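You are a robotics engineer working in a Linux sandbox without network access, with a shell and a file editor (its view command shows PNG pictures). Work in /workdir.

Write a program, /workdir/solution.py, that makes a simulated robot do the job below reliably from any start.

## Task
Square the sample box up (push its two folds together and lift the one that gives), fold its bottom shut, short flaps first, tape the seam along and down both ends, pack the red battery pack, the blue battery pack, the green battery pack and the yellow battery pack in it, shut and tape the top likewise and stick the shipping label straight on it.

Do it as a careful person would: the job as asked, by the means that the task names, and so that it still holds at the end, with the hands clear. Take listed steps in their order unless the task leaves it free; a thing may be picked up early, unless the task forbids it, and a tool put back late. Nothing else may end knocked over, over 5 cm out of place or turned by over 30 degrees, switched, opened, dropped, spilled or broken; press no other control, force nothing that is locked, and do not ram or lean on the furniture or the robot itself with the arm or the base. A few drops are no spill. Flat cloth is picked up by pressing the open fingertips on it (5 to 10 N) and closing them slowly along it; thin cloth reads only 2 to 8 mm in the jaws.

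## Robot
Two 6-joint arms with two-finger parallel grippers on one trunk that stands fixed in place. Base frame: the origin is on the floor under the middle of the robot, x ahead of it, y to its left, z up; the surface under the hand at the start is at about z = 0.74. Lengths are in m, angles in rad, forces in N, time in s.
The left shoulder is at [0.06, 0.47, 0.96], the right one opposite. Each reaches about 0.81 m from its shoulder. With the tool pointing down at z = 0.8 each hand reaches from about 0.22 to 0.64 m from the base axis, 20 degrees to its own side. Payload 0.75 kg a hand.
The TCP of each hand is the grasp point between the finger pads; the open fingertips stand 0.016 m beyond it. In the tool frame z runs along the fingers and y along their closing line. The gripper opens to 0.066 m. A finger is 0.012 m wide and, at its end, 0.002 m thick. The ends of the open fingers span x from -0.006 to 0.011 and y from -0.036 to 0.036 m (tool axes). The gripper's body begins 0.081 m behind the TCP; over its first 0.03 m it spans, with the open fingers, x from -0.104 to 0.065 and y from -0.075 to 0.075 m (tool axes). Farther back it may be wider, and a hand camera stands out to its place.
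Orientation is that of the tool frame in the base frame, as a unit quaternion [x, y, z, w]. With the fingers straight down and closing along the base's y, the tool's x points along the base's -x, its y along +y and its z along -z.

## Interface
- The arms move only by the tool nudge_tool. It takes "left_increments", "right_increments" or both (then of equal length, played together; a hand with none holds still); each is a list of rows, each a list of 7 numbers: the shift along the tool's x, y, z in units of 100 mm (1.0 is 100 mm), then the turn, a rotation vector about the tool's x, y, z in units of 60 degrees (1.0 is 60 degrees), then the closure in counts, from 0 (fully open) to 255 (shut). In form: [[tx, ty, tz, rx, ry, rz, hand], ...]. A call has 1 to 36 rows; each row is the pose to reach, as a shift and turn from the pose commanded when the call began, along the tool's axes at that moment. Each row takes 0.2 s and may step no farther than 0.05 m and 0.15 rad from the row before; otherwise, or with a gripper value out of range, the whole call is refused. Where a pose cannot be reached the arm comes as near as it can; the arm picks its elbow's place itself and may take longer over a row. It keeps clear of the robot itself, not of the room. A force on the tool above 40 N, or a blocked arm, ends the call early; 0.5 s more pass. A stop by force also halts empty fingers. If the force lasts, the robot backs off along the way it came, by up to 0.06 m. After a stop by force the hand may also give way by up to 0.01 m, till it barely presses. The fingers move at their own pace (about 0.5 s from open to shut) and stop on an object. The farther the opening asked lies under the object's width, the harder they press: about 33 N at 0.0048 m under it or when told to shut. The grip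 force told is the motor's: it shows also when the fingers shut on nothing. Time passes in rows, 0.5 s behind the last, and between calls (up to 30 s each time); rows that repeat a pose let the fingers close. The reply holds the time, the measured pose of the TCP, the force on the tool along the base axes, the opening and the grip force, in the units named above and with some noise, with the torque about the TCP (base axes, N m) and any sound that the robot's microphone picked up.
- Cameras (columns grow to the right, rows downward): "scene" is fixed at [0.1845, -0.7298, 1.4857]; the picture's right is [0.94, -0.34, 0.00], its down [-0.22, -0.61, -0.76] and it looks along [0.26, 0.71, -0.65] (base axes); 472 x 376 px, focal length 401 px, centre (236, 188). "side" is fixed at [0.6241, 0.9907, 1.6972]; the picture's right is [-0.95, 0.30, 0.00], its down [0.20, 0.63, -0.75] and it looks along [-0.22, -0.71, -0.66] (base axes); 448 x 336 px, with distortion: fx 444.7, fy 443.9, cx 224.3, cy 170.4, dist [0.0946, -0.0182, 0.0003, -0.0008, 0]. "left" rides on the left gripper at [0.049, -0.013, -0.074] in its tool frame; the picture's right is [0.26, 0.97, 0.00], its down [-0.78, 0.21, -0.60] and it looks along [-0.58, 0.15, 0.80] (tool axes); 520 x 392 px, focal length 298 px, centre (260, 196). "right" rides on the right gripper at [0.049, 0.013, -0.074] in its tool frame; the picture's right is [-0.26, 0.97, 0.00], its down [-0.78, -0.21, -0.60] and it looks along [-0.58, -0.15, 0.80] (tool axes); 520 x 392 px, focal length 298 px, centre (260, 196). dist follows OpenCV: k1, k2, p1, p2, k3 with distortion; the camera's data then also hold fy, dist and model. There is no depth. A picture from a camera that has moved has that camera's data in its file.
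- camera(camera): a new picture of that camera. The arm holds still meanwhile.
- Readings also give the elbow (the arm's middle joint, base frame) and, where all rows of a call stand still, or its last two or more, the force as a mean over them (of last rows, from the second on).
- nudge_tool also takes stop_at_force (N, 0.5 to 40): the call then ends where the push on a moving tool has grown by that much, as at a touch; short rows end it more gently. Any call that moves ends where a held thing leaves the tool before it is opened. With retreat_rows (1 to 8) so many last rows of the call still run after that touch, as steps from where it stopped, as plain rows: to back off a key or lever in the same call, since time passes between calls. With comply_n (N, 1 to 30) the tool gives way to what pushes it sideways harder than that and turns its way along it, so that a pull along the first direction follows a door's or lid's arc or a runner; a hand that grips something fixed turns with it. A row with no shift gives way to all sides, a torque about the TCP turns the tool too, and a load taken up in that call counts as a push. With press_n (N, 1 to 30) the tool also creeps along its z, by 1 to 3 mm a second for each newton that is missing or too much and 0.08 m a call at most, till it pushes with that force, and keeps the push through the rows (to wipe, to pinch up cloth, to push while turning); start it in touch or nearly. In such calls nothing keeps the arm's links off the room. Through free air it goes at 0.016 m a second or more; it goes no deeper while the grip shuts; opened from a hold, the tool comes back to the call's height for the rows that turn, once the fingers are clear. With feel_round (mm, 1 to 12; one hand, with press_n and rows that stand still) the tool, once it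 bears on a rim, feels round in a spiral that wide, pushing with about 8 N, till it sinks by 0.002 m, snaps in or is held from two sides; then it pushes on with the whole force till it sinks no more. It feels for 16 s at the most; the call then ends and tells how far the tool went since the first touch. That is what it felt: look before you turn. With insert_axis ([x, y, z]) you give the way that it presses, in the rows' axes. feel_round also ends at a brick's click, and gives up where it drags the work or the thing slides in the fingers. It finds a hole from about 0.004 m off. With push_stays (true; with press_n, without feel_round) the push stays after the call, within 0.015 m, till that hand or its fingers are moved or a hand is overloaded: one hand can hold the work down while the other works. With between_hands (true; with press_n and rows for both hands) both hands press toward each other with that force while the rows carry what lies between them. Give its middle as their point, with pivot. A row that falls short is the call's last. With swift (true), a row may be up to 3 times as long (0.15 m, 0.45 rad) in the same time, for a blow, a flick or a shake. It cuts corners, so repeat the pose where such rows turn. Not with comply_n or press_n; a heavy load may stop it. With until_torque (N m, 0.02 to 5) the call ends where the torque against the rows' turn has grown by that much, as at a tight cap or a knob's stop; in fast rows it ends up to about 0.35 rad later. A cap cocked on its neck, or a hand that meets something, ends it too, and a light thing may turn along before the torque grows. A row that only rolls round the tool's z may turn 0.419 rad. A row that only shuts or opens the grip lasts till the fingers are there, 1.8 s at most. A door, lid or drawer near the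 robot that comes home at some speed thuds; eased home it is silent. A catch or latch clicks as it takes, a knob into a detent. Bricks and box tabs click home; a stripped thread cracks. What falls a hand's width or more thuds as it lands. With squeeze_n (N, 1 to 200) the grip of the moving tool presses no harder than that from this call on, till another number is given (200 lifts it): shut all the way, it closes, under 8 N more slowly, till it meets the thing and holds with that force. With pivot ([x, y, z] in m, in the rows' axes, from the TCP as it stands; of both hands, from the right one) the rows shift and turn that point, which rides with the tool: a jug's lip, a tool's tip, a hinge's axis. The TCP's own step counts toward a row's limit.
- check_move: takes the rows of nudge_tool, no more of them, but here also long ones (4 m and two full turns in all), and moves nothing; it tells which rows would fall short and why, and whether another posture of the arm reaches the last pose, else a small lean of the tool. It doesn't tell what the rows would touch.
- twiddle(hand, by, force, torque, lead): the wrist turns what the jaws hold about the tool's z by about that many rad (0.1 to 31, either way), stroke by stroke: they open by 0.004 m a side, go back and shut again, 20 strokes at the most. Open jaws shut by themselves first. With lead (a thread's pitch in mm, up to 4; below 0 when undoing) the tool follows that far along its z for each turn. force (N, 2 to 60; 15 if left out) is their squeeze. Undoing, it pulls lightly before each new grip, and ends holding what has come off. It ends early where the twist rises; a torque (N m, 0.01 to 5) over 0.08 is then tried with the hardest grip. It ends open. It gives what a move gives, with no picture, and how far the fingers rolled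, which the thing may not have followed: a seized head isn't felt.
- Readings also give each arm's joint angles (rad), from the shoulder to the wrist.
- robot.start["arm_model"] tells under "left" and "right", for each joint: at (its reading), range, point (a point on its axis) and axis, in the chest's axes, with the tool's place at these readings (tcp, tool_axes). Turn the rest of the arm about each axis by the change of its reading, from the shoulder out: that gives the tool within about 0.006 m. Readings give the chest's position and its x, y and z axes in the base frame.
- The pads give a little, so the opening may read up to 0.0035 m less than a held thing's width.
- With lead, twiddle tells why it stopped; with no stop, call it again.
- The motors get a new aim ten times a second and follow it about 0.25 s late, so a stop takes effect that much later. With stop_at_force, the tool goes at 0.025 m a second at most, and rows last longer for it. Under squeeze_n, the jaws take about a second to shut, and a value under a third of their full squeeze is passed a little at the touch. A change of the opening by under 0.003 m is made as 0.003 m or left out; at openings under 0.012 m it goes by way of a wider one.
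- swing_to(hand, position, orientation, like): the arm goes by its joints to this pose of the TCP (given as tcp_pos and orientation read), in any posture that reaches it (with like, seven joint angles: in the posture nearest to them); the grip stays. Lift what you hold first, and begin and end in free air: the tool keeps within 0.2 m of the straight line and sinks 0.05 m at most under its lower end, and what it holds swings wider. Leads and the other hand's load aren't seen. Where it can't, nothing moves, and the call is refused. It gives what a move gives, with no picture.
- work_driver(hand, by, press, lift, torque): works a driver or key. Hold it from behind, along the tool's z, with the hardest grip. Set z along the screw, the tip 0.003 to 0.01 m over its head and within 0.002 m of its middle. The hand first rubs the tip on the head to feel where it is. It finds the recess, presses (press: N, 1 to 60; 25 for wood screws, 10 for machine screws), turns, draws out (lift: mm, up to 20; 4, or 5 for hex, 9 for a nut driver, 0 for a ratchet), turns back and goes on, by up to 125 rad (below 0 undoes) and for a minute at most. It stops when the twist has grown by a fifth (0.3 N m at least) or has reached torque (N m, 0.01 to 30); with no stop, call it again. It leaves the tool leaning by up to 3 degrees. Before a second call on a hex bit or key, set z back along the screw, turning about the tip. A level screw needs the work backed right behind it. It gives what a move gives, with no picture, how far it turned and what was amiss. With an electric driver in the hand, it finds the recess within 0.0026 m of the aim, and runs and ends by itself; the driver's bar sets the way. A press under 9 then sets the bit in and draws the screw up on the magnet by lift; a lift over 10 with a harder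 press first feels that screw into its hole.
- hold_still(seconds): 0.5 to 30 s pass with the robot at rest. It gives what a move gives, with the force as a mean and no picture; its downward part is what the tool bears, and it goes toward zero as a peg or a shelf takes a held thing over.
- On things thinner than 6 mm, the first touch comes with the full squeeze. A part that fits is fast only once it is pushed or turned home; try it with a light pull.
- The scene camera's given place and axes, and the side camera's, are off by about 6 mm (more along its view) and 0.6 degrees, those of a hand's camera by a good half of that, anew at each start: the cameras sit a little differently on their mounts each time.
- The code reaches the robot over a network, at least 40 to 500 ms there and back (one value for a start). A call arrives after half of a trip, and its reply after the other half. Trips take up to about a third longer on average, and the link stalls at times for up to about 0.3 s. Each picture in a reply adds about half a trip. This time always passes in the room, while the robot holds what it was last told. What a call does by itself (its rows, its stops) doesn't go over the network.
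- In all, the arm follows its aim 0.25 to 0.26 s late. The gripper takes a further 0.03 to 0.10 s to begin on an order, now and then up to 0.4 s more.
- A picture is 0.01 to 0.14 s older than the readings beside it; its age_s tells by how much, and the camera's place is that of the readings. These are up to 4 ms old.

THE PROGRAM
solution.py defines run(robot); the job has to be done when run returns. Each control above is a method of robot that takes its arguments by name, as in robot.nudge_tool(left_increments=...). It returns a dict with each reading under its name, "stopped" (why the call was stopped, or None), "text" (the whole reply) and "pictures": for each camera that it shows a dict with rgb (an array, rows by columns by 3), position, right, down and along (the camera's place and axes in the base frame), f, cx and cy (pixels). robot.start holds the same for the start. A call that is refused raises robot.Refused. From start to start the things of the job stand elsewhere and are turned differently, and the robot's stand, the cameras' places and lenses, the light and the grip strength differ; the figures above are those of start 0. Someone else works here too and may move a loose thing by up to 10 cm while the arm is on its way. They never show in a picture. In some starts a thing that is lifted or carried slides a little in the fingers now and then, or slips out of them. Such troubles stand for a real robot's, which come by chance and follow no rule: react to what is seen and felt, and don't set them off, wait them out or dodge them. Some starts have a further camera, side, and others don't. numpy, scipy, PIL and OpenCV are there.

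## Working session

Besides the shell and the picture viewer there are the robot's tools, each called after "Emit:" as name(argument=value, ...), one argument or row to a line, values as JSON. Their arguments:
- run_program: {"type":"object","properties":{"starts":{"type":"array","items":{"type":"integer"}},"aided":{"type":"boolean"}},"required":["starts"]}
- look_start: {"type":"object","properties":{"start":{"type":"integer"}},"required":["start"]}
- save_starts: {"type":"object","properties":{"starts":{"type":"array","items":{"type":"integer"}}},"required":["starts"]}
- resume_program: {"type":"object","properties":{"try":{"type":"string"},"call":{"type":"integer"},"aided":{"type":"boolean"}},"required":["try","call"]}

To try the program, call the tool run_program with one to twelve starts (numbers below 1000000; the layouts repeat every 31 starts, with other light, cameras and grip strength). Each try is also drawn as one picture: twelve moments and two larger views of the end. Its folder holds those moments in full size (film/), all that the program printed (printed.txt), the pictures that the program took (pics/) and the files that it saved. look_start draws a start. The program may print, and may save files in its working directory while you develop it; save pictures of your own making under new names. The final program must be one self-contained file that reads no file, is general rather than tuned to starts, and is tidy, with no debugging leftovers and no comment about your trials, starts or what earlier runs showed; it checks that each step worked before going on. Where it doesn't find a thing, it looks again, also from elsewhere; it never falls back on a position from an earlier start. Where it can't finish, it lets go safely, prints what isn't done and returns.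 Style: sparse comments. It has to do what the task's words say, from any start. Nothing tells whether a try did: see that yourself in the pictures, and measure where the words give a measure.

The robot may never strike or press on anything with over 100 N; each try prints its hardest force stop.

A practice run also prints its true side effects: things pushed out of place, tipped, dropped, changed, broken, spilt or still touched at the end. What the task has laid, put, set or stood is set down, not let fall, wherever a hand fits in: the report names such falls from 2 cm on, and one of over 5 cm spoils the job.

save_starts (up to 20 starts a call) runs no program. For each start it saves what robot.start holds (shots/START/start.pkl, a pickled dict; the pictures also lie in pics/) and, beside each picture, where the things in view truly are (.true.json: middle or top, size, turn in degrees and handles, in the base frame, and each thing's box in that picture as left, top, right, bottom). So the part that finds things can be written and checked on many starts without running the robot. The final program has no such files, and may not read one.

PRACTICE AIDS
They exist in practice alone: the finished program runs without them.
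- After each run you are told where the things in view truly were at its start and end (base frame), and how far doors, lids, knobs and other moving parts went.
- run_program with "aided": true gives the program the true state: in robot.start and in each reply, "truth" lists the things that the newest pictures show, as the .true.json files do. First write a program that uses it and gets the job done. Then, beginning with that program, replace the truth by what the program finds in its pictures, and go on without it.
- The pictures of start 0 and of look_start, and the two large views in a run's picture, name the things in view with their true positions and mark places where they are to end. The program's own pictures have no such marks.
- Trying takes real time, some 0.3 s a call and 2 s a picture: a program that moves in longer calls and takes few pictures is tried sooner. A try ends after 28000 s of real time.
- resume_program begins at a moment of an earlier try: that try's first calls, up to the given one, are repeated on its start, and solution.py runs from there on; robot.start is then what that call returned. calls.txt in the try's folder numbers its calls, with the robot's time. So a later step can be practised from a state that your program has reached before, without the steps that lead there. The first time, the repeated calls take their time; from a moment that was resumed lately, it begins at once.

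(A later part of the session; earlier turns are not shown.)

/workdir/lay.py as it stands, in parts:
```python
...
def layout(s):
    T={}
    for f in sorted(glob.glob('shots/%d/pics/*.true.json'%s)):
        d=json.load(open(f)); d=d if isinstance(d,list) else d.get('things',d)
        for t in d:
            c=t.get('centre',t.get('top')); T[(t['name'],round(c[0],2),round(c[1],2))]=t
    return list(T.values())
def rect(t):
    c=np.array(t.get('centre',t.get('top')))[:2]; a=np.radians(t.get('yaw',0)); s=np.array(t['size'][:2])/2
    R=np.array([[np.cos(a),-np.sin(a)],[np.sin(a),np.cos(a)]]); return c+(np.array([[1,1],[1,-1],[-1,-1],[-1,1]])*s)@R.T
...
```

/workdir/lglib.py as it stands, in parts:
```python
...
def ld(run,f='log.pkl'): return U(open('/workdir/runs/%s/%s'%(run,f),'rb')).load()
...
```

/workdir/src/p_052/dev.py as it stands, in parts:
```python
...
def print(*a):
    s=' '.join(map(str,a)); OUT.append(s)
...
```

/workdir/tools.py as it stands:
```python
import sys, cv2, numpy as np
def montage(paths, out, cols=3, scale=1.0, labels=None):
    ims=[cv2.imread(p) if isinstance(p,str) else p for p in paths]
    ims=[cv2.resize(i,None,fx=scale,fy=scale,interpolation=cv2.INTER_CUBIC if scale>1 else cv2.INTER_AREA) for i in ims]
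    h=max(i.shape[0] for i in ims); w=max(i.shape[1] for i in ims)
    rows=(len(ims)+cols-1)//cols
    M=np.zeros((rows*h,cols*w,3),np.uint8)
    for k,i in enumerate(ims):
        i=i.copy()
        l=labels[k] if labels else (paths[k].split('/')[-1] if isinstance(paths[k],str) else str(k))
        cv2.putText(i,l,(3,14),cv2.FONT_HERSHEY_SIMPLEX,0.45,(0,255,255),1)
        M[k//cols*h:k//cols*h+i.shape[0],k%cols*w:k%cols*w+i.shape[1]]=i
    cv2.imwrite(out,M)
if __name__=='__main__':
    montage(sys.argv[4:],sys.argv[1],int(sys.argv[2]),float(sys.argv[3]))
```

```bash
cd /workdir; cat > t39.py <<'EOF'
exec(open('lglib.py').read())
for run in sys.argv[2:]:
    L,F=ld(run); last={}
    for e in L:
        for t in e['reply'].get('truth') or []:
            if t['name'] in sys.argv[1].split(','):
                c=np.r_[t['centre'],t.get('yaw',0)/300]; k=t['name']
                if k in last and np.abs(c-last[k][0]).max()>0.004: print(run,k,'between',last[k][1],e['n'],e['where'][:3],t['centre'],t.get('yaw'))
                last[k]=c,e['n']
EOF
python3 t39.py "shipping label,label feeder,clipboard,spare tape roll,spare tape" 052_start23 052_start11 052_start0 052_start5 052_start14 052_start15 052_start16 052_start17
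```

```text
052_start23 shipping label between 301 302 ['slide_box:1674', 'slide:1438', 'follow:339'] [0.625, -0.06, 0.815] -123.0
052_start23 spare tape roll between 349 349 ['tape:1887', 'lay_strip:1917', 'take_gun:1817'] [0.54, -0.79, 0.764] 90.0
052_start23 spare tape roll between 349 350 ['tape:1887', 'lay_strip:1917', 'take_gun:1817'] [0.36, -0.785, 0.764] 90.0
052_start23 spare tape roll between 350 350 ['tape:1887', 'lay_strip:1917', 'take_gun:1817'] [0.54, -0.79, 0.764] 90.0
052_start23 spare tape roll between 350 351 ['tape:1887', 'lay_strip:1917', 'take_gun:1817'] [0.36, -0.785, 0.764] 90.0
052_start23 spare tape roll between 351 351 ['tape:1887', 'lay_strip:1917', 'take_gun:1817'] [0.54, -0.79, 0.764] 90.0
052_start23 spare tape roll between 351 352 ['tape:1887', 'lay_strip:1917', 'take_gun:1824'] [0.36, -0.785, 0.764] 90.0
052_start23 spare tape roll between 352 352 ['tape:1887', 'lay_strip:1917', 'take_gun:1824'] [0.54, -0.79, 0.764] 90.0
052_start23 spare tape roll between 352 353 ['tape:1887', 'lay_strip:1917', 'take_gun:1824'] [0.36, -0.785, 0.764] 90.0
052_start23 spare tape roll between 353 353 ['tape:1887', 'lay_strip:1917', 'take_gun:1824'] [0.54, -0.79, 0.764] 90.0
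052_start23 spare tape roll between 353 354 ['tape:1887', 'lay_strip:1917', 'take_gun:1824'] [0.36, -0.785, 0.764] 90.0
052_start23 spare tape roll between 354 354 ['tape:1887', 'lay_strip:1917', 'take_gun:1824'] [0.54, -0.79, 0.764] 90.0
052_start23 spare tape roll between 354 355 ['tape:1887', 'lay_strip:1917', 'take_gun:1824'] [0.36, -0.785, 0.764] 90.0
052_start23 spare tape roll between 355 355 ['tape:1887', 'lay_strip:1917', 'take_gun:1824'] [0.54, -0.79, 0.764] 90.0
052_start23 spare tape roll between 355 356 ['tape:1887', 'lay_strip:1917', 'take_gun:1824'] [0.36, -0.785, 0.764] 90.0
052_start23 spare tape roll between 356 356 ['tape:1887', 'lay_strip:1917', 'take_gun:1824'] [0.54, -0.79, 0.764] 90.0
052_start23 spare tape roll between 356 357 ['tape:1887', 'lay_strip:1917', 'take_gun:1824'] [0.36, -0.785, 0.764] 90.0
052_start23 spare tape roll between 357 357 ['tape:1887', 'lay_strip:1917', 'take_gun:1824'] [0.54, -0.79, 0.764] 90.0
052_start23 spare tape roll between 357 358 ['tape:1887', 'lay_strip:1917', 'take_gun:1824'] [0.36, -0.785, 0.764] 90.0
052_start23 spare tape roll between 358 358 ['tape:1887', 'lay_strip:1917', 'take_gun:1824'] [0.54, -0.79, 0.764] 90.0
052_start23 spare tape roll between 358 359 ['tape:1887', 'lay_strip:1917', 'take_gun:1824'] [0.36, -0.785, 0.764] 90.0
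052_start23 spare tape roll between 359 359 ['tape:1887', 'lay_strip:1917', 'take_gun:1824'] [0.54, -0.79, 0.764] 90.0
052_start23 spare tape roll between 359 360 ['tape:1887', 'lay_strip:1917', 'take_gun:1824'] [0.36, -0.785, 0.764] 90.0
052_start23 spare tape roll between 360 360 ['tape:1887', 'lay_strip:1917', 'take_gun:1824'] [0.54, -0.79, 0.764] 90.0
052_start23 spare tape roll between 360 361 ['tape:1887', 'lay_strip:1917', 'take_gun:1828'] [0.36, -0.785, 0.764] 90.0
052_start23 spare tape roll between 361 361 ['tape:1887', 'lay_strip:1917', 'take_gun:1828'] [0.54, -0.79, 0.764] 90.0
052_start23 spare tape roll between 361 362 ['tape:1887', 'lay_strip:1917', 'take_gun:1829'] [0.36, -0.785, 0.764] 90.0
052_start23 spare tape roll between 362 362 ['tape:1887', 'lay_strip:1917', 'take_gun:1829'] [0.54, -0.79, 0.764] 90.0
052_start23 spare tape roll between 362 363 ['tape:1887', 'lay_strip:1917', 'take_gun:1830'] [0.36, -0.785, 0.764] 90.0
052_start23 spare tape roll between 363 363 ['tape:1887', 'lay_strip:1917', 'take_gun:1830'] [0.54, -0.79, 0.764] 90.0
052_start23 spare tape roll between 363 364 ['tape:1887', 'lay_strip:1917', 'take_gun:1830'] [0.36, -0.785, 0.764] 90.0
052_start23 spare tape roll between 364 364 ['tape:1887', 'lay_strip:1917', 'take_gun:1830'] [0.54, -0.79, 0.764] 90.0
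052_start23 spare tape roll between 364 365 ['tape:1887', 'lay_strip:1917', 'take_gun:1830'] [0.36, -0.785, 0.764] 90.0
052_start23 spare tape roll between 365 365 ['tape:1887', 'lay_strip:1917', 'take_gun:1830'] [0.54, -0.79, 0.764] 90.0
052_start23 spare tape roll between 365 366 ['tape:1887', 'lay_strip:1917', 'take_gun:1833'] [0.36, -0.785, 0.764] 90.0
052_start23 spare tape roll between 366 366 ['tape:1887', 'lay_strip:1917', 'take_gun:1833'] [0.54, -0.79, 0.764] 90.0
052_start23 spare tape roll between 366 367 ['tape:1887', 'lay_strip:1917', 'take_gun:1836'] [0.36, -0.785, 0.764] 90.0
052_start23 spare tape roll between 367 367 ['tape:1887', 'lay_strip:1917', 'take_gun:1836'] [0.54, -0.79, 0.764] 90.0
052_start23 spare tape roll between 367 420 ['tape:1887', 'lay_strip:1958', 'return_gun:1860'] [0.36, -0.785, 0.764] 90.0
052_start23 spare tape roll between 420 420 ['tape:1887', 'lay_strip:1958', 'return_gun:1860'] [0.54, -0.79, 0.764] 90.0
052_start23 spare tape roll between 420 421 ['tape:1887', 'lay_strip:1958', 'return_gun:1861'] [0.36, -0.785, 0.764] 90.0
052_start23 spare tape roll between 421 421 ['tape:1887', 'lay_strip:1958', 'return_gun:1861'] [0.54, -0.79, 0.764] 90.0
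052_start23 spare tape roll between 421 422 ['tape:1887', 'lay_strip:1958', 'return_gun:1861'] [0.36, -0.785, 0.764] 90.0
052_start23 spare tape roll between 422 422 ['tape:1887', 'lay_strip:1958', 'return_gun:1861'] [0.54, -0.79, 0.764] 90.0
052_start23 spare tape roll between 422 423 ['tape:1887', 'lay_strip:1958', 'return_gun:1861'] [0.36, -0.785, 0.764] 90.0
052_start23 spare tape roll between 423 423 ['tape:1887', 'lay_strip:1958', 'return_gun:1861'] [0.54, -0.79, 0.764] 90.0
052_start23 spare tape roll between 423 424 ['tape:1887', 'lay_strip:1958', 'return_gun:1862'] [0.36, -0.785, 0.764] 90.0
052_start23 spare tape roll between 424 424 ['tape:1887', 'lay_strip:1958', 'return_gun:1862'] [0.54, -0.79, 0.764] 90.0
052_start23 spare tape roll between 424 425 ['tape:1887', 'lay_strip:1958', 'return_gun:1868'] [0.36, -0.785, 0.764] 90.0
052_start23 spare tape roll between 425 425 ['tape:1887', 'lay_strip:1958', 'return_gun:1868'] [0.54, -0.79, 0.764] 90.0
052_start23 spare tape roll between 425 426 ['tape:1887', 'lay_strip:1958', 'return_gun:1869'] [0.36, -0.785, 0.764] 90.0
052_start23 spare tape roll between 426 426 ['tape:1887', 'lay_strip:1958', 'return_gun:1869'] [0.54, -0.79, 0.764] 90.0
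052_start23 spare tape roll between 426 427 ['tape:1888', 'find_box:1447', 'find:2134'] [0.36, -0.785, 0.764] 90.0
052_start23 spare tape roll between 427 427 ['tape:1888', 'find_box:1447', 'find:2134'] [0.54, -0.79, 0.764] 90.0
052_start23 spare tape roll between 427 428 ['tape:1888', 'find_box:1447', 'find:2134'] [0.36, -0.785, 0.764] 90.0
052_start23 spare tape roll between 428 428 ['tape:1888', 'find_box:1447', 'find:2134'] [0.54, -0.79, 0.764] 90.0
052_start23 spare tape roll between 428 429 ['tape:1888', 'find_box:1447', 'find:2134'] [0.36, -0.785, 0.764] 90.0
052_start23 spare tape roll between 429 429 ['tape:1888', 'find_box:1447', 'find:2134'] [0.54, -0.79, 0.764] 90.0
052_start23 spare tape roll between 444 705 ['tape:1887', 'lay_strip:1917', 'take_gun:1817'] [0.36, -0.785, 0.764] 90.0
052_start23 spare tape roll between 705 705 ['tape:1887', 'lay_strip:1917', 'take_gun:1817'] [0.54, -0.79, 0.764] 90.0
052_start23 spare tape roll between 705 706 ['tape:1887', 'lay_strip:1917', 'take_gun:1817'] [0.36, -0.785, 0.764] 90.0
052_start23 spare tape roll between 706 706 ['tape:1887', 'lay_strip:1917', 'take_gun:1817'] [0.54, -0.79, 0.764] 90.0
052_start23 spare tape roll between 706 707 ['tape:1887', 'lay_strip:1917', 'take_gun:1817'] [0.36, -0.785, 0.764] 90.0
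052_start23 spare tape roll between 707 707 ['tape:1887', 'lay_strip:1917', 'take_gun:1817'] [0.54, -0.79, 0.764] 90.0
052_start23 spare tape roll between 707 708 ['tape:1887', 'lay_strip:1917', 'take_gun:1824'] [0.36, -0.785, 0.764] 90.0
052_start23 spare tape roll between 708 708 ['tape:1887', 'lay_strip:1917', 'take_gun:1824'] [0.54, -0.79, 0.764] 90.0
052_start23 spare tape roll between 708 709 ['tape:1887', 'lay_strip:1917', 'take_gun:1824'] [0.36, -0.785, 0.764] 90.0
052_start23 spare tape roll between 709 709 ['tape:1887', 'lay_strip:1917', 'take_gun:1824'] [0.54, -0.79, 0.764] 90.0
052_start23 spare tape roll between 709 710 ['tape:1887', 'lay_strip:1917', 'take_gun:1824'] [0.36, -0.785, 0.764] 90.0
052_start23 spare tape roll between 710 710 ['tape:1887', 'lay_strip:1917', 'take_gun:1824'] [0.54, -0.79, 0.764] 90.0
052_start23 spare tape roll between 710 711 ['tape:1887', 'lay_strip:1917', 'take_gun:1824'] [0.36, -0.785, 0.764] 90.0
052_start23 spare tape roll between 711 711 ['tape:1887', 'lay_strip:1917', 'take_gun:1824'] [0.54, -0.79, 0.764] 90.0
052_start23 spare tape roll between 711 712 ['tape:1887', 'lay_strip:1917', 'take_gun:1824'] [0.36, -0.785, 0.764] 90.0
052_start23 spare tape roll between 712 712 ['tape:1887', 'lay_strip:1917', 'take_gun:1824'] [0.54, -0.79, 0.764] 90.0
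052_start23 spare tape roll between 712 713 ['tape:1887', 'lay_strip:1917', 'take_gun:1824'] [0.36, -0.785, 0.764] 90.0
052_start23 spare tape roll between 713 713 ['tape:1887', 'lay_strip:1917', 'take_gun:1824'] [0.54, -0.79, 0.764] 90.0
052_start23 spare tape roll between 713 714 ['tape:1887', 'lay_strip:1917', 'take_gun:1824'] [0.36, -0.785, 0.764] 90.0
052_start23 spare tape roll between 714 714 ['tape:1887', 'lay_strip:1917', 'take_gun:1824'] [0.54, -0.79, 0.764] 90.0
052_start23 spare tape roll between 714 715 ['tape:1887', 'lay_strip:1917', 'take_gun:1824'] [0.36, -0.785, 0.764] 90.0
052_start23 spare tape roll between 715 715 ['tape:1887', 'lay_strip:1917', 'take_gun:1824'] [0.54, -0.79, 0.764] 90.0
052_start23 spare tape roll between 715 716 ['tape:1887', 'lay_strip:1917', 'take_gun:1824'] [0.36, -0.785, 0.764] 90.0
052_start23 spare tape roll between 716 716 ['tape:1887', 'lay_strip:1917', 'take_gun:1824'] [0.54, -0.79, 0.764] 90.0
052_start23 spare tape roll between 716 717 ['tape:1887', 'lay_strip:1917', 'take_gun:1828'] [0.36, -0.785, 0.764] 90.0
052_start23 spare tape roll between 717 717 ['tape:1887', 'lay_strip:1917', 'take_gun:1828'] [0.54, -0.79, 0.764] 90.0
052_start23 spare tape roll between 717 718 ['tape:1887', 'lay_strip:1917', 'take_gun:1829'] [0.36, -0.785, 0.764] 90.0
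052_start23 spare tape roll between 718 718 ['tape:1887', 'lay_strip:1917', 'take_gun:1829'] [0.54, -0.79, 0.764] 90.0
052_start23 spare tape roll between 718 719 ['tape:1887', 'lay_strip:1917', 'take_gun:1830'] [0.36, -0.785, 0.764] 90.0
052_start23 spare tape roll between 719 719 ['tape:1887', 'lay_strip:1917', 'take_gun:1830'] [0.54, -0.79, 0.764] 90.0
052_start23 spare tape roll between 719 720 ['tape:1887', 'lay_strip:1917', 'take_gun:1830'] [0.36, -0.785, 0.764] 90.0
052_start23 spare tape roll between 720 720 ['tape:1887', 'lay_strip:1917', 'take_gun:1830'] [0.54, -0.79, 0.764] 90.0
052_start23 spare tape roll between 720 721 ['tape:1887', 'lay_strip:1917', 'take_gun:1830'] [0.36, -0.785, 0.764] 90.0
052_start23 spare tape roll between 721 721 ['tape:1887', 'lay_strip:1917', 'take_gun:1830'] [0.54, -0.79, 0.764] 90.0
052_start23 spare tape roll between 721 722 ['tape:1887', 'lay_strip:1917', 'take_gun:1833'] [0.36, -0.785, 0.764] 90.0
052_start23 spare tape roll between 722 722 ['tape:1887', 'lay_strip:1917', 'take_gun:1833'] [0.54, -0.79, 0.764] 90.0
052_start23 spare tape roll between 722 723 ['tape:1887', 'lay_strip:1917', 'take_gun:1836'] [0.36, -0.785, 0.764] 90.0
052_start23 spare tape roll between 723 723 ['tape:1887', 'lay_strip:1917', 'take_gun:1836'] [0.54, -0.79, 0.764] 90.0
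052_start23 spare tape roll between 723 779 ['tape:1887', 'lay_strip:1958', 'return_gun:1860'] [0.36, -0.785, 0.764] 90.0
052_start23 spare tape roll between 779 779 ['tape:1887', 'lay_strip:1958', 'return_gun:1860'] [0.54, -0.79, 0.764] 90.0
052_start23 spare tape roll between 779 780 ['tape:1887', 'lay_strip:1958', 'return_gun:1861'] [0.36, -0.785, 0.764] 90.0
052_start23 spare tape roll between 780 780 ['tape:1887', 'lay_strip:1958', 'return_gun:1861'] [0.54, -0.79, 0.764] 90.0
052_start23 spare tape roll between 780 781 ['tape:1887', 'lay_strip:1958', 'return_gun:1862'] [0.36, -0.785, 0.764] 90.0
052_start23 spare tape roll between 781 781 ['tape:1887', 'lay_strip:1958', 'return_gun:1862'] [0.54, -0.79, 0.764] 90.0
052_start23 spare tape roll between 781 782 ['tape:1887', 'lay_strip:1958', 'return_gun:1868'] [0.36, -0.785, 0.764] 90.0
052_start23 spare tape roll between 782 782 ['tape:1887', 'lay_strip:1958', 'return_gun:1868'] [0.54, -0.79, 0.764] 90.0
052_start23 spare tape roll between 782 783 ['tape:1887', 'lay_strip:1958', 'return_gun:1869'] [0.36, -0.785, 0.764] 90.0
052_start23 spare tape roll between 783 783 ['tape:1887', 'lay_strip:1958', 'return_gun:1869'] [0.54, -0.79, 0.764] 90.0
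052_start23 spare tape roll between 783 784 ['tape:1888', 'find_box:1447', 'find:2134'] [0.36, -0.785, 0.764] 90.0
052_start23 spare tape roll between 784 784 ['tape:1888', 'find_box:1447', 'find:2134'] [0.54, -0.79, 0.764] 90.0
052_start23 spare tape roll between 784 785 ['tape:1888', 'find_box:1447', 'find:2134'] [0.36, -0.785, 0.764] 90.0
052_start23 spare tape roll between 785 785 ['tape:1888', 'find_box:1447', 'find:2134'] [0.54, -0.79, 0.764] 90.0
052_start23 spare tape roll between 785 786 ['tape:1888', 'find_box:1447', 'find:2134'] [0.36, -0.785, 0.764] 90.0
052_start23 spare tape roll between 786 786 ['tape:1888', 'find_box:1447', 'find:2134'] [0.54, -0.79, 0.764] 90.0
052_start23 spare tape roll between 786 802 ['tape:1887', 'lay_strip:1917', 'take_gun:1817'] [0.36, -0.785, 0.764] 90.0
052_start23 spare tape roll between 802 802 ['tape:1887', 'lay_strip:1917', 'take_gun:1817'] [0.54, -0.79, 0.764] 90.0
052_start23 spare tape roll between 802 803 ['tape:1887', 'lay_strip:1917', 'take_gun:1817'] [0.36, -0.785, 0.764] 90.0
052_start23 spare tape roll between 803 803 ['tape:1887', 'lay_strip:1917', 'take_gun:1817'] [0.54, -0.79, 0.764] 90.0
052_start23 spare tape roll between 803 804 ['tape:1887', 'lay_strip:1917', 'take_gun:1817'] [0.36, -0.785, 0.764] 90.0
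052_start23 spare tape roll between 804 804 ['tape:1887', 'lay_strip:1917', 'take_gun:1817'] [0.54, -0.79, 0.764] 90.0
052_start23 spare tape roll between 804 805 ['tape:1887', 'lay_strip:1917', 'take_gun:1824'] [0.36, -0.785, 0.764] 90.0
052_start23 spare tape roll between 805 805 ['tape:1887', 'lay_strip:1917', 'take_gun:1824'] [0.54, -0.79, 0.764] 90.0
052_start23 spare tape roll between 805 806 ['tape:1887', 'lay_strip:1917', 'take_gun:1824'] [0.36, -0.785, 0.764] 90.0
052_start23 spare tape roll between 806 806 ['tape:1887', 'lay_strip:1917', 'take_gun:1824'] [0.54, -0.79, 0.764] 90.0
052_start23 spare tape roll between 806 807 ['tape:1887', 'lay_strip:1917', 'take_gun:1824'] [0.36, -0.785, 0.764] 90.0
052_start23 spare tape roll between 807 807 ['tape:1887', 'lay_strip:1917', 'take_gun:1824'] [0.54, -0.79, 0.764] 90.0
052_start23 spare tape roll between 807 808 ['tape:1887', 'lay_strip:1917', 'take_gun:1824'] [0.36, -0.785, 0.764] 90.0
052_start23 spare tape roll between 808 808 ['tape:1887', 'lay_strip:1917', 'take_gun:1824'] [0.54, -0.79, 0.764] 90.0
< truncated lines 127-1167 >
... roll between 361 361 ['tape:1887', 'lay_strip:1917', 'take_gun:1830'] [0.36, -0.735, 0.764] 90.0
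052_start16 spare tape roll between 361 362 ['tape:1887', 'lay_strip:1917', 'take_gun:1830'] [0.54, -0.74, 0.764] 90.0
052_start16 spare tape roll between 362 362 ['tape:1887', 'lay_strip:1917', 'take_gun:1830'] [0.36, -0.735, 0.764] 90.0
052_start16 spare tape roll between 362 363 ['tape:1887', 'lay_strip:1917', 'take_gun:1833'] [0.54, -0.74, 0.764] 90.0
052_start16 spare tape roll between 363 363 ['tape:1887', 'lay_strip:1917', 'take_gun:1833'] [0.36, -0.735, 0.764] 90.0
052_start16 spare tape roll between 363 364 ['tape:1887', 'lay_strip:1917', 'take_gun:1836'] [0.54, -0.74, 0.764] 90.0
052_start16 spare tape roll between 364 364 ['tape:1887', 'lay_strip:1917', 'take_gun:1836'] [0.36, -0.735, 0.764] 90.0
052_start16 spare tape roll between 424 424 ['tape:1888', 'find_box:1447', 'find:2134'] [0.54, -0.74, 0.764] 90.0
052_start16 spare tape roll between 424 452 ['tape:1887', 'lay_strip:1917', 'take_gun:1817'] [0.36, -0.735, 0.764] 90.0
052_start16 spare tape roll between 453 454 ['tape:1887', 'lay_strip:1917', 'take_gun:1817'] [0.54, -0.74, 0.764] 90.0
052_start16 spare tape roll between 454 454 ['tape:1887', 'lay_strip:1917', 'take_gun:1817'] [0.36, -0.735, 0.764] 90.0
052_start16 spare tape roll between 454 455 ['tape:1887', 'lay_strip:1917', 'take_gun:1824'] [0.54, -0.74, 0.764] 90.0
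052_start16 spare tape roll between 455 455 ['tape:1887', 'lay_strip:1917', 'take_gun:1824'] [0.36, -0.735, 0.764] 90.0
052_start16 spare tape roll between 455 456 ['tape:1887', 'lay_strip:1917', 'take_gun:1824'] [0.54, -0.74, 0.764] 90.0
052_start16 spare tape roll between 456 456 ['tape:1887', 'lay_strip:1917', 'take_gun:1824'] [0.36, -0.735, 0.764] 90.0
052_start16 spare tape roll between 457 457 ['tape:1887', 'lay_strip:1917', 'take_gun:1824'] [0.54, -0.74, 0.764] 90.0
052_start16 spare tape roll between 457 458 ['tape:1887', 'lay_strip:1917', 'take_gun:1824'] [0.36, -0.735, 0.764] 90.0
052_start16 spare tape roll between 458 458 ['tape:1887', 'lay_strip:1917', 'take_gun:1824'] [0.54, -0.74, 0.764] 90.0
052_start16 spare tape roll between 458 459 ['tape:1887', 'lay_strip:1917', 'take_gun:1824'] [0.36, -0.735, 0.764] 90.0
052_start16 spare tape roll between 459 459 ['tape:1887', 'lay_strip:1917', 'take_gun:1824'] [0.54, -0.74, 0.764] 90.0
052_start16 spare tape roll between 459 460 ['tape:1887', 'lay_strip:1917', 'take_gun:1824'] [0.36, -0.735, 0.764] 90.0
052_start16 spare tape roll between 460 460 ['tape:1887', 'lay_strip:1917', 'take_gun:1824'] [0.54, -0.74, 0.764] 90.0
052_start16 spare tape roll between 460 461 ['tape:1887', 'lay_strip:1917', 'take_gun:1824'] [0.36, -0.735, 0.764] 90.0
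052_start16 spare tape roll between 461 461 ['tape:1887', 'lay_strip:1917', 'take_gun:1824'] [0.54, -0.74, 0.764] 90.0
052_start16 spare tape roll between 461 462 ['tape:1887', 'lay_strip:1917', 'take_gun:1824'] [0.36, -0.735, 0.764] 90.0
052_start16 spare tape roll between 528 528 ['tape:1888', 'find_box:1447', 'find:2134'] [0.54, -0.74, 0.764] 90.0
052_start16 spare tape roll between 528 556 ['tape:1887', 'lay_strip:1917', 'take_gun:1817'] [0.36, -0.735, 0.764] 90.0
052_start16 spare tape roll between 557 558 ['tape:1887', 'lay_strip:1917', 'take_gun:1817'] [0.54, -0.74, 0.764] 90.0
052_start16 spare tape roll between 558 558 ['tape:1887', 'lay_strip:1917', 'take_gun:1817'] [0.36, -0.735, 0.764] 90.0
052_start16 spare tape roll between 558 559 ['tape:1887', 'lay_strip:1917', 'take_gun:1824'] [0.54, -0.74, 0.764] 90.0
052_start16 spare tape roll between 559 559 ['tape:1887', 'lay_strip:1917', 'take_gun:1824'] [0.36, -0.735, 0.764] 90.0
052_start16 spare tape roll between 559 560 ['tape:1887', 'lay_strip:1917', 'take_gun:1824'] [0.54, -0.74, 0.764] 90.0
052_start16 spare tape roll between 560 560 ['tape:1887', 'lay_strip:1917', 'take_gun:1824'] [0.36, -0.735, 0.764] 90.0
052_start16 spare tape roll between 560 561 ['tape:1887', 'lay_strip:1917', 'take_gun:1824'] [0.54, -0.74, 0.764] 90.0
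052_start16 spare tape roll between 561 561 ['tape:1887', 'lay_strip:1917', 'take_gun:1824'] [0.36, -0.735, 0.764] 90.0
052_start16 spare tape roll between 561 562 ['tape:1887', 'lay_strip:1917', 'take_gun:1824'] [0.54, -0.74, 0.764] 90.0
052_start16 spare tape roll between 562 562 ['tape:1887', 'lay_strip:1917', 'take_gun:1824'] [0.36, -0.735, 0.764] 90.0
052_start16 spare tape roll between 562 563 ['tape:1887', 'lay_strip:1917', 'take_gun:1824'] [0.54, -0.74, 0.764] 90.0
052_start16 spare tape roll between 563 563 ['tape:1887', 'lay_strip:1917', 'take_gun:1824'] [0.36, -0.735, 0.764] 90.0
052_start16 spare tape roll between 563 564 ['tape:1887', 'lay_strip:1917', 'take_gun:1824'] [0.54, -0.74, 0.764] 90.0
052_start16 spare tape roll between 564 564 ['tape:1887', 'lay_strip:1917', 'take_gun:1824'] [0.36, -0.735, 0.764] 90.0
052_start16 spare tape roll between 564 565 ['tape:1887', 'lay_strip:1917', 'take_gun:1824'] [0.54, -0.74, 0.764] 90.0
052_start16 spare tape roll between 565 565 ['tape:1887', 'lay_strip:1917', 'take_gun:1824'] [0.36, -0.735, 0.764] 90.0
052_start16 spare tape roll between 565 566 ['tape:1887', 'lay_strip:1917', 'take_gun:1824'] [0.54, -0.74, 0.764] 90.0
052_start16 spare tape roll between 566 566 ['tape:1887', 'lay_strip:1917', 'take_gun:1824'] [0.36, -0.735, 0.764] 90.0
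052_start16 spare tape roll between 632 633 ['tape:1888', 'find_box:1447', 'find:2134'] [0.54, -0.74, 0.764] 90.0
052_start16 spare tape roll between 633 633 ['tape:1888', 'find_box:1447', 'find:2134'] [0.36, -0.735, 0.764] 90.0
052_start16 spare tape roll between 662 663 ['tape:1887', 'lay_strip:1917', 'take_gun:1817'] [0.54, -0.74, 0.764] 90.0
052_start16 spare tape roll between 663 663 ['tape:1887', 'lay_strip:1917', 'take_gun:1817'] [0.36, -0.735, 0.764] 90.0
052_start16 spare tape roll between 663 664 ['tape:1887', 'lay_strip:1917', 'take_gun:1824'] [0.54, -0.74, 0.764] 90.0
052_start16 spare tape roll between 664 664 ['tape:1887', 'lay_strip:1917', 'take_gun:1824'] [0.36, -0.735, 0.764] 90.0
052_start16 spare tape roll between 664 665 ['tape:1887', 'lay_strip:1917', 'take_gun:1824'] [0.54, -0.74, 0.764] 90.0
052_start16 spare tape roll between 665 665 ['tape:1887', 'lay_strip:1917', 'take_gun:1824'] [0.36, -0.735, 0.764] 90.0
052_start16 spare tape roll between 665 666 ['tape:1887', 'lay_strip:1917', 'take_gun:1824'] [0.54, -0.74, 0.764] 90.0
052_start16 spare tape roll between 666 666 ['tape:1887', 'lay_strip:1917', 'take_gun:1824'] [0.36, -0.735, 0.764] 90.0
052_start16 spare tape roll between 666 667 ['tape:1887', 'lay_strip:1917', 'take_gun:1824'] [0.54, -0.74, 0.764] 90.0
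052_start16 spare tape roll between 667 667 ['tape:1887', 'lay_strip:1917', 'take_gun:1824'] [0.36, -0.735, 0.764] 90.0
052_start16 spare tape roll between 667 668 ['tape:1887', 'lay_strip:1917', 'take_gun:1824'] [0.54, -0.74, 0.764] 90.0
052_start16 spare tape roll between 668 668 ['tape:1887', 'lay_strip:1917', 'take_gun:1824'] [0.36, -0.735, 0.764] 90.0
052_start16 spare tape roll between 668 669 ['tape:1887', 'lay_strip:1917', 'take_gun:1824'] [0.54, -0.74, 0.764] 90.0
052_start16 spare tape roll between 669 669 ['tape:1887', 'lay_strip:1917', 'take_gun:1824'] [0.36, -0.735, 0.764] 90.0
052_start16 spare tape roll between 669 670 ['tape:1887', 'lay_strip:1917', 'take_gun:1824'] [0.54, -0.74, 0.764] 90.0
052_start16 spare tape roll between 670 670 ['tape:1887', 'lay_strip:1917', 'take_gun:1824'] [0.36, -0.735, 0.764] 90.0
052_start16 spare tape roll between 670 671 ['tape:1887', 'lay_strip:1917', 'take_gun:1824'] [0.54, -0.74, 0.764] 90.0
052_start16 spare tape roll between 671 671 ['tape:1887', 'lay_strip:1917', 'take_gun:1824'] [0.36, -0.735, 0.764] 90.0
052_start16 spare tape roll between 739 740 ['tape:1888', 'find_box:1447', 'find:2134'] [0.54, -0.74, 0.764] 90.0
052_start16 spare tape roll between 740 740 ['tape:1888', 'find_box:1447', 'find:2134'] [0.36, -0.735, 0.764] 90.0
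052_start17 spare tape roll between 67 67 ['survey:1065', 'scan:2174', 'scan:1058'] [0.54, -0.69, 0.764] 90.0
052_start17 spare tape roll between 67 68 ['survey:1065', 'scan:2174', 'scan:1059'] [0.36, -0.685, 0.764] 90.0
052_start17 spare tape roll between 68 68 ['survey:1065', 'scan:2174', 'scan:1059'] [0.54, -0.69, 0.764] 90.0
052_start17 spare tape roll between 68 69 ['survey:1065', 'scan:2174', 'scan:1059'] [0.36, -0.685, 0.764] 90.0
052_start17 spare tape roll between 69 69 ['survey:1065', 'scan:2174', 'scan:1059'] [0.54, -0.69, 0.764] 90.0
052_start17 spare tape roll between 312 312 ['tape:1887', 'lay_strip:1917', 'take_gun:1817'] [0.36, -0.685, 0.764] 90.0
052_start17 spare tape roll between 312 313 ['tape:1887', 'lay_strip:1917', 'take_gun:1817'] [0.54, -0.69, 0.764] 90.0
052_start17 spare tape roll between 313 313 ['tape:1887', 'lay_strip:1917', 'take_gun:1817'] [0.36, -0.685, 0.764] 90.0
052_start17 spare tape roll between 313 314 ['tape:1887', 'lay_strip:1917', 'take_gun:1817'] [0.54, -0.69, 0.764] 90.0
052_start17 spare tape roll between 314 314 ['tape:1887', 'lay_strip:1917', 'take_gun:1817'] [0.36, -0.685, 0.764] 90.0
052_start17 spare tape roll between 314 315 ['tape:1887', 'lay_strip:1917', 'take_gun:1824'] [0.54, -0.69, 0.764] 90.0
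052_start17 spare tape roll between 315 315 ['tape:1887', 'lay_strip:1917', 'take_gun:1824'] [0.36, -0.685, 0.764] 90.0
052_start17 spare tape roll between 315 316 ['tape:1887', 'lay_strip:1917', 'take_gun:1824'] [0.54, -0.69, 0.764] 90.0
052_start17 spare tape roll between 316 316 ['tape:1887', 'lay_strip:1917', 'take_gun:1824'] [0.36, -0.685, 0.764] 90.0
052_start17 spare tape roll between 317 317 ['tape:1887', 'lay_strip:1917', 'take_gun:1824'] [0.54, -0.69, 0.764] 90.0
052_start17 spare tape roll between 317 318 ['tape:1887', 'lay_strip:1917', 'take_gun:1824'] [0.36, -0.685, 0.764] 90.0
052_start17 spare tape roll between 318 318 ['tape:1887', 'lay_strip:1917', 'take_gun:1824'] [0.54, -0.69, 0.764] 90.0
052_start17 spare tape roll between 318 319 ['tape:1887', 'lay_strip:1917', 'take_gun:1824'] [0.36, -0.685, 0.764] 90.0
052_start17 spare tape roll between 319 319 ['tape:1887', 'lay_strip:1917', 'take_gun:1824'] [0.54, -0.69, 0.764] 90.0
052_start17 spare tape roll between 319 320 ['tape:1887', 'lay_strip:1917', 'take_gun:1824'] [0.36, -0.685, 0.764] 90.0
052_start17 spare tape roll between 320 320 ['tape:1887', 'lay_strip:1917', 'take_gun:1824'] [0.54, -0.69, 0.764] 90.0
052_start17 spare tape roll between 320 321 ['tape:1887', 'lay_strip:1917', 'take_gun:1824'] [0.36, -0.685, 0.764] 90.0
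052_start17 spare tape roll between 321 321 ['tape:1887', 'lay_strip:1917', 'take_gun:1824'] [0.54, -0.69, 0.764] 90.0
052_start17 spare tape roll between 321 322 ['tape:1887', 'lay_strip:1917', 'take_gun:1824'] [0.36, -0.685, 0.764] 90.0
052_start17 spare tape roll between 322 322 ['tape:1887', 'lay_strip:1917', 'take_gun:1824'] [0.54, -0.69, 0.764] 90.0
052_start17 spare tape roll between 322 323 ['tape:1887', 'lay_strip:1917', 'take_gun:1824'] [0.36, -0.685, 0.764] 90.0
052_start17 spare tape roll between 323 323 ['tape:1887', 'lay_strip:1917', 'take_gun:1824'] [0.54, -0.69, 0.764] 90.0
052_start17 spare tape roll between 323 324 ['tape:1887', 'lay_strip:1917', 'take_gun:1828'] [0.36, -0.685, 0.764] 90.0
052_start17 spare tape roll between 324 324 ['tape:1887', 'lay_strip:1917', 'take_gun:1828'] [0.54, -0.69, 0.764] 90.0
052_start17 spare tape roll between 325 325 ['tape:1887', 'lay_strip:1917', 'take_gun:1829'] [0.36, -0.685, 0.764] 90.0
052_start17 spare tape roll between 325 326 ['tape:1887', 'lay_strip:1917', 'take_gun:1830'] [0.54, -0.69, 0.764] 90.0
052_start17 spare tape roll between 326 326 ['tape:1887', 'lay_strip:1917', 'take_gun:1830'] [0.36, -0.685, 0.764] 90.0
052_start17 spare tape roll between 326 327 ['tape:1887', 'lay_strip:1917', 'take_gun:1830'] [0.54, -0.69, 0.764] 90.0
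052_start17 spare tape roll between 327 327 ['tape:1887', 'lay_strip:1917', 'take_gun:1830'] [0.36, -0.685, 0.764] 90.0
052_start17 spare tape roll between 327 328 ['tape:1887', 'lay_strip:1917', 'take_gun:1830'] [0.54, -0.69, 0.764] 90.0
052_start17 spare tape roll between 328 328 ['tape:1887', 'lay_strip:1917', 'take_gun:1830'] [0.36, -0.685, 0.764] 90.0
052_start17 spare tape roll between 328 329 ['tape:1887', 'lay_strip:1917', 'take_gun:1833'] [0.54, -0.69, 0.764] 90.0
052_start17 spare tape roll between 329 329 ['tape:1887', 'lay_strip:1917', 'take_gun:1833'] [0.36, -0.685, 0.764] 90.0
052_start17 spare tape roll between 329 330 ['tape:1887', 'lay_strip:1917', 'take_gun:1836'] [0.54, -0.69, 0.764] 90.0
052_start17 spare tape roll between 330 330 ['tape:1887', 'lay_strip:1917', 'take_gun:1836'] [0.36, -0.685, 0.764] 90.0
052_start17 spare tape roll between 330 381 ['tape:1887', 'lay_strip:1958', 'return_gun:1859'] [0.54, -0.69, 0.764] 90.0
052_start17 spare tape roll between 382 382 ['tape:1887', 'lay_strip:1958', 'return_gun:1860'] [0.36, -0.685, 0.764] 90.0
052_start17 spare tape roll between 382 383 ['tape:1887', 'lay_strip:1958', 'return_gun:1861'] [0.54, -0.69, 0.764] 90.0
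052_start17 spare tape roll between 383 383 ['tape:1887', 'lay_strip:1958', 'return_gun:1861'] [0.36, -0.685, 0.764] 90.0
052_start17 spare tape roll between 383 384 ['tape:1887', 'lay_strip:1958', 'return_gun:1861'] [0.54, -0.69, 0.764] 90.0
052_start17 spare tape roll between 384 384 ['tape:1887', 'lay_strip:1958', 'return_gun:1861'] [0.36, -0.685, 0.764] 90.0
052_start17 spare tape roll between 384 385 ['tape:1887', 'lay_strip:1958', 'return_gun:1861'] [0.54, -0.69, 0.764] 90.0
052_start17 spare tape roll between 385 385 ['tape:1887', 'lay_strip:1958', 'return_gun:1861'] [0.36, -0.685, 0.764] 90.0
052_start17 spare tape roll between 385 386 ['tape:1887', 'lay_strip:1958', 'return_gun:1862'] [0.54, -0.69, 0.764] 90.0
052_start17 spare tape roll between 386 386 ['tape:1887', 'lay_strip:1958', 'return_gun:1862'] [0.36, -0.685, 0.764] 90.0
052_start17 spare tape roll between 386 387 ['tape:1887', 'lay_strip:1958', 'return_gun:1868'] [0.54, -0.69, 0.764] 90.0
052_start17 spare tape roll between 387 387 ['tape:1887', 'lay_strip:1958', 'return_gun:1868'] [0.36, -0.685, 0.764] 90.0
052_start17 spare tape roll between 388 388 ['tape:1887', 'lay_strip:1958', 'return_gun:1869'] [0.54, -0.69, 0.764] 90.0
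052_start17 spare tape roll between 388 389 ['tape:1888', 'find_box:1447', 'find:2134'] [0.36, -0.685, 0.764] 90.0
052_start17 spare tape roll between 389 389 ['tape:1888', 'find_box:1447', 'find:2134'] [0.54, -0.69, 0.764] 90.0
052_start17 spare tape roll between 389 390 ['tape:1888', 'find_box:1447', 'find:2134'] [0.36, -0.685, 0.764] 90.0
052_start17 spare tape roll between 390 390 ['tape:1888', 'find_box:1447', 'find:2134'] [0.54, -0.69, 0.764] 90.0
052_start17 spare tape roll between 390 391 ['tape:1888', 'find_box:1447', 'find:2134'] [0.36, -0.685, 0.764] 90.0
052_start17 spare tape roll between 391 391 ['tape:1888', 'find_box:1447', 'find:2134'] [0.54, -0.69, 0.764] 90.0
```

```bash
cd /workdir; cat > t39.py <<'EOF'
exec(open('lglib.py').read())
run,a,b=sys.argv[2],int(sys.argv[3]),int(sys.argv[4]); L,F=ld(run)
for e in L:
    if a<=e['n']<=b: print(e['n'],e['where'][1:2],[(t['name'][-10:],t['centre'],t.get('yaw')) for t in e['reply'].get('truth') or [] if t['name'] in sys.argv[1].split(',')])
EOF
python3 t39.py "shipping label,label feeder,sample box" 052_start23 299 304 | head; python3 tools.py v/a.png 3 1.0 runs/052_start23/s06.png runs/052_start23/s07.png runs/052_start23/s21.png
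```

```text
299 ['slide:1435'] [('sample box', [0.294, -0.048, 0.861], -91.0), ('ping label', [0.575, -0.09, 0.815], -68.0)]
300 ['slide:1436'] [('sample box', [0.294, -0.048, 0.861], -91.0), ('ping label', [0.575, -0.09, 0.815], -68.0)]
301 ['slide:1437'] [('sample box', [0.296, -0.048, 0.861], -91.0), ('ping label', [0.575, -0.09, 0.815], -68.0)]
302 ['slide:1438'] [('sample box', [0.369, -0.119, 0.861], -1.0), ('ping label', [0.625, -0.06, 0.815], -123.0)]
303 ['slide:1439'] [('sample box', [0.37, -0.119, 0.861], -1.0), ('ping label', [0.625, -0.06, 0.815], -123.0)]
304 ['slide:1440'] [('sample box', [0.37, -0.119, 0.861], -1.0), ('ping label', [0.625, -0.06, 0.815], -123.0)]
```

View /workdir/v/a.png

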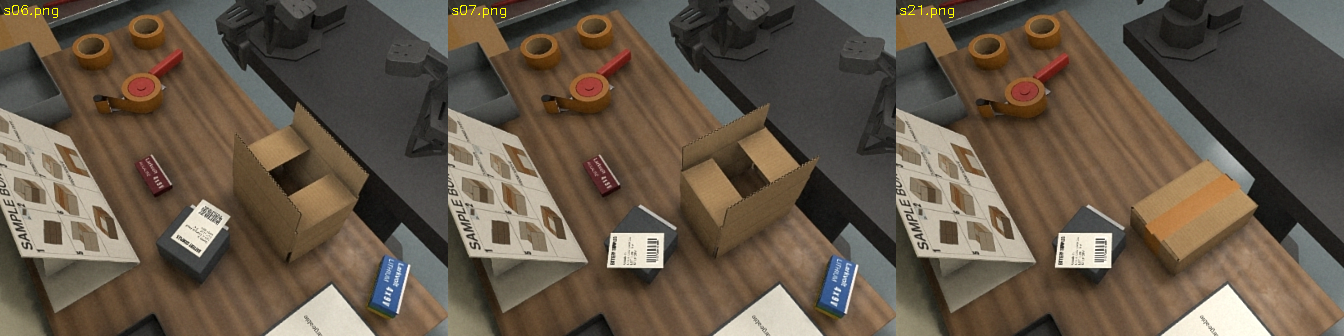

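```bash
cd /workdir; cat > t40.py <<'EOF'
exec(open('lay.py').read().split("if __name__")[0])
for s in range(31):
    t=[t for t in layout(s) if t['name']=='shipping label'][0]; R=rect(t); R=R[np.argsort(R[:,0])][:2]
    if R[:,1].min()<0.09: print(s,R.round(3).tolist(),end='; ')
EOF
python3 t40.py; echo; grep -h -A3 "== 3 " runs/05[12]*/out.txt | grep -c . ; for f in runs/05[12]*/out.txt; do sed -n '/== 2 /,/== 3 /p' $f | grep "box k" | tail -1 | cut -c28-60; done | tr '\n' ';'
```

```text
1 [[0.549, 0.124], [0.556, 0.048]]; 2 [[0.597, 0.145], [0.609, 0.07]]; 3 [[0.552, 0.126], [0.564, 0.051]]; 4 [[0.556, 0.01], [0.556, 0.086]]; 5 [[0.542, 0.156], [0.544, 0.08]]; 6 [[0.545, 0.059], [0.554, -0.017]]; 7 [[0.544, 0.048], [0.57, -0.023]]; 8 [[0.553, 0.082], [0.553, 0.158]]; 9 [[0.603, 0.082], [0.603, 0.158]]; 10 [[0.536, -0.03], [0.553, -0.104]]; 11 [[0.495, 0.146], [0.521, 0.075]]; 12 [[0.571, -0.131], [0.577, -0.055]]; 13 [[0.539, -0.12], [0.551, -0.045]]; 14 [[0.542, 0.039], [0.574, -0.03]]; 15 [[0.555, 0.118], [0.569, 0.044]]; 16 [[0.533, 0.028], [0.533, 0.104]]; 17 [[0.576, 0.131], [0.578, 0.055]]; 18 [[0.534, 0.028], [0.551, 0.102]]; 19 [[0.536, 0.16], [0.557, 0.087]]; 20 [[0.571, 0.067], [0.578, 0.143]]; 21 [[0.559, 0.148], [0.561, 0.072]]; 22 [[0.603, 0.082], [0.603, 0.158]]; 23 [[0.508, -0.076], [0.536, -0.147]]; 25 [[0.556, 0.046], [0.556, 0.122]]; 26 [[0.537, 0.127], [0.539, 0.051]]; 27 [[0.603, 0.082], [0.603, 0.158]]; 29 [[0.553, 0.082], [0.553, 0.158]]; 
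84
re 0.41 at 380.8 -131.4 -84.3 1.1;re 0.44 at 363.9 -184.6 -73.7 1.3;re 0.44 at 366.9 -189.6 -88.8 -1.;re 0.41 at 366.7 -187.1 -94.9 0.7;re 0.45 at 376.4 -132.3 -91.8 1.2;re 0.46 at 382.7 -185.2 -96.4 2.3;re 0.43 at 377.7 -178.3 -96.4 2.3;re 0.47 at 373.2 -162.5 -89.1 -0.;re 0.43 at 385.1 -134.3 -85.8 1.2;re 0.45 at 373.1 -183.8 -87.5 -0.;re 0.40 at 366.8 -185.1 -94.3 0.5;re 0.45 at 376.8 -187.4 -82.0 1.9;re 0.41 at 381.5 -186.5 -79.8 1.7;re 0.45 at 377.9 -138.9 -86.5 0.2;re 0.45 at 384.4 -172.2 -93.2 0.3;re 0.48 at 378.2 -181.2 -92.7 1.8;re 0.48 at 374.1 -127.8 -89.4 0.8;
```

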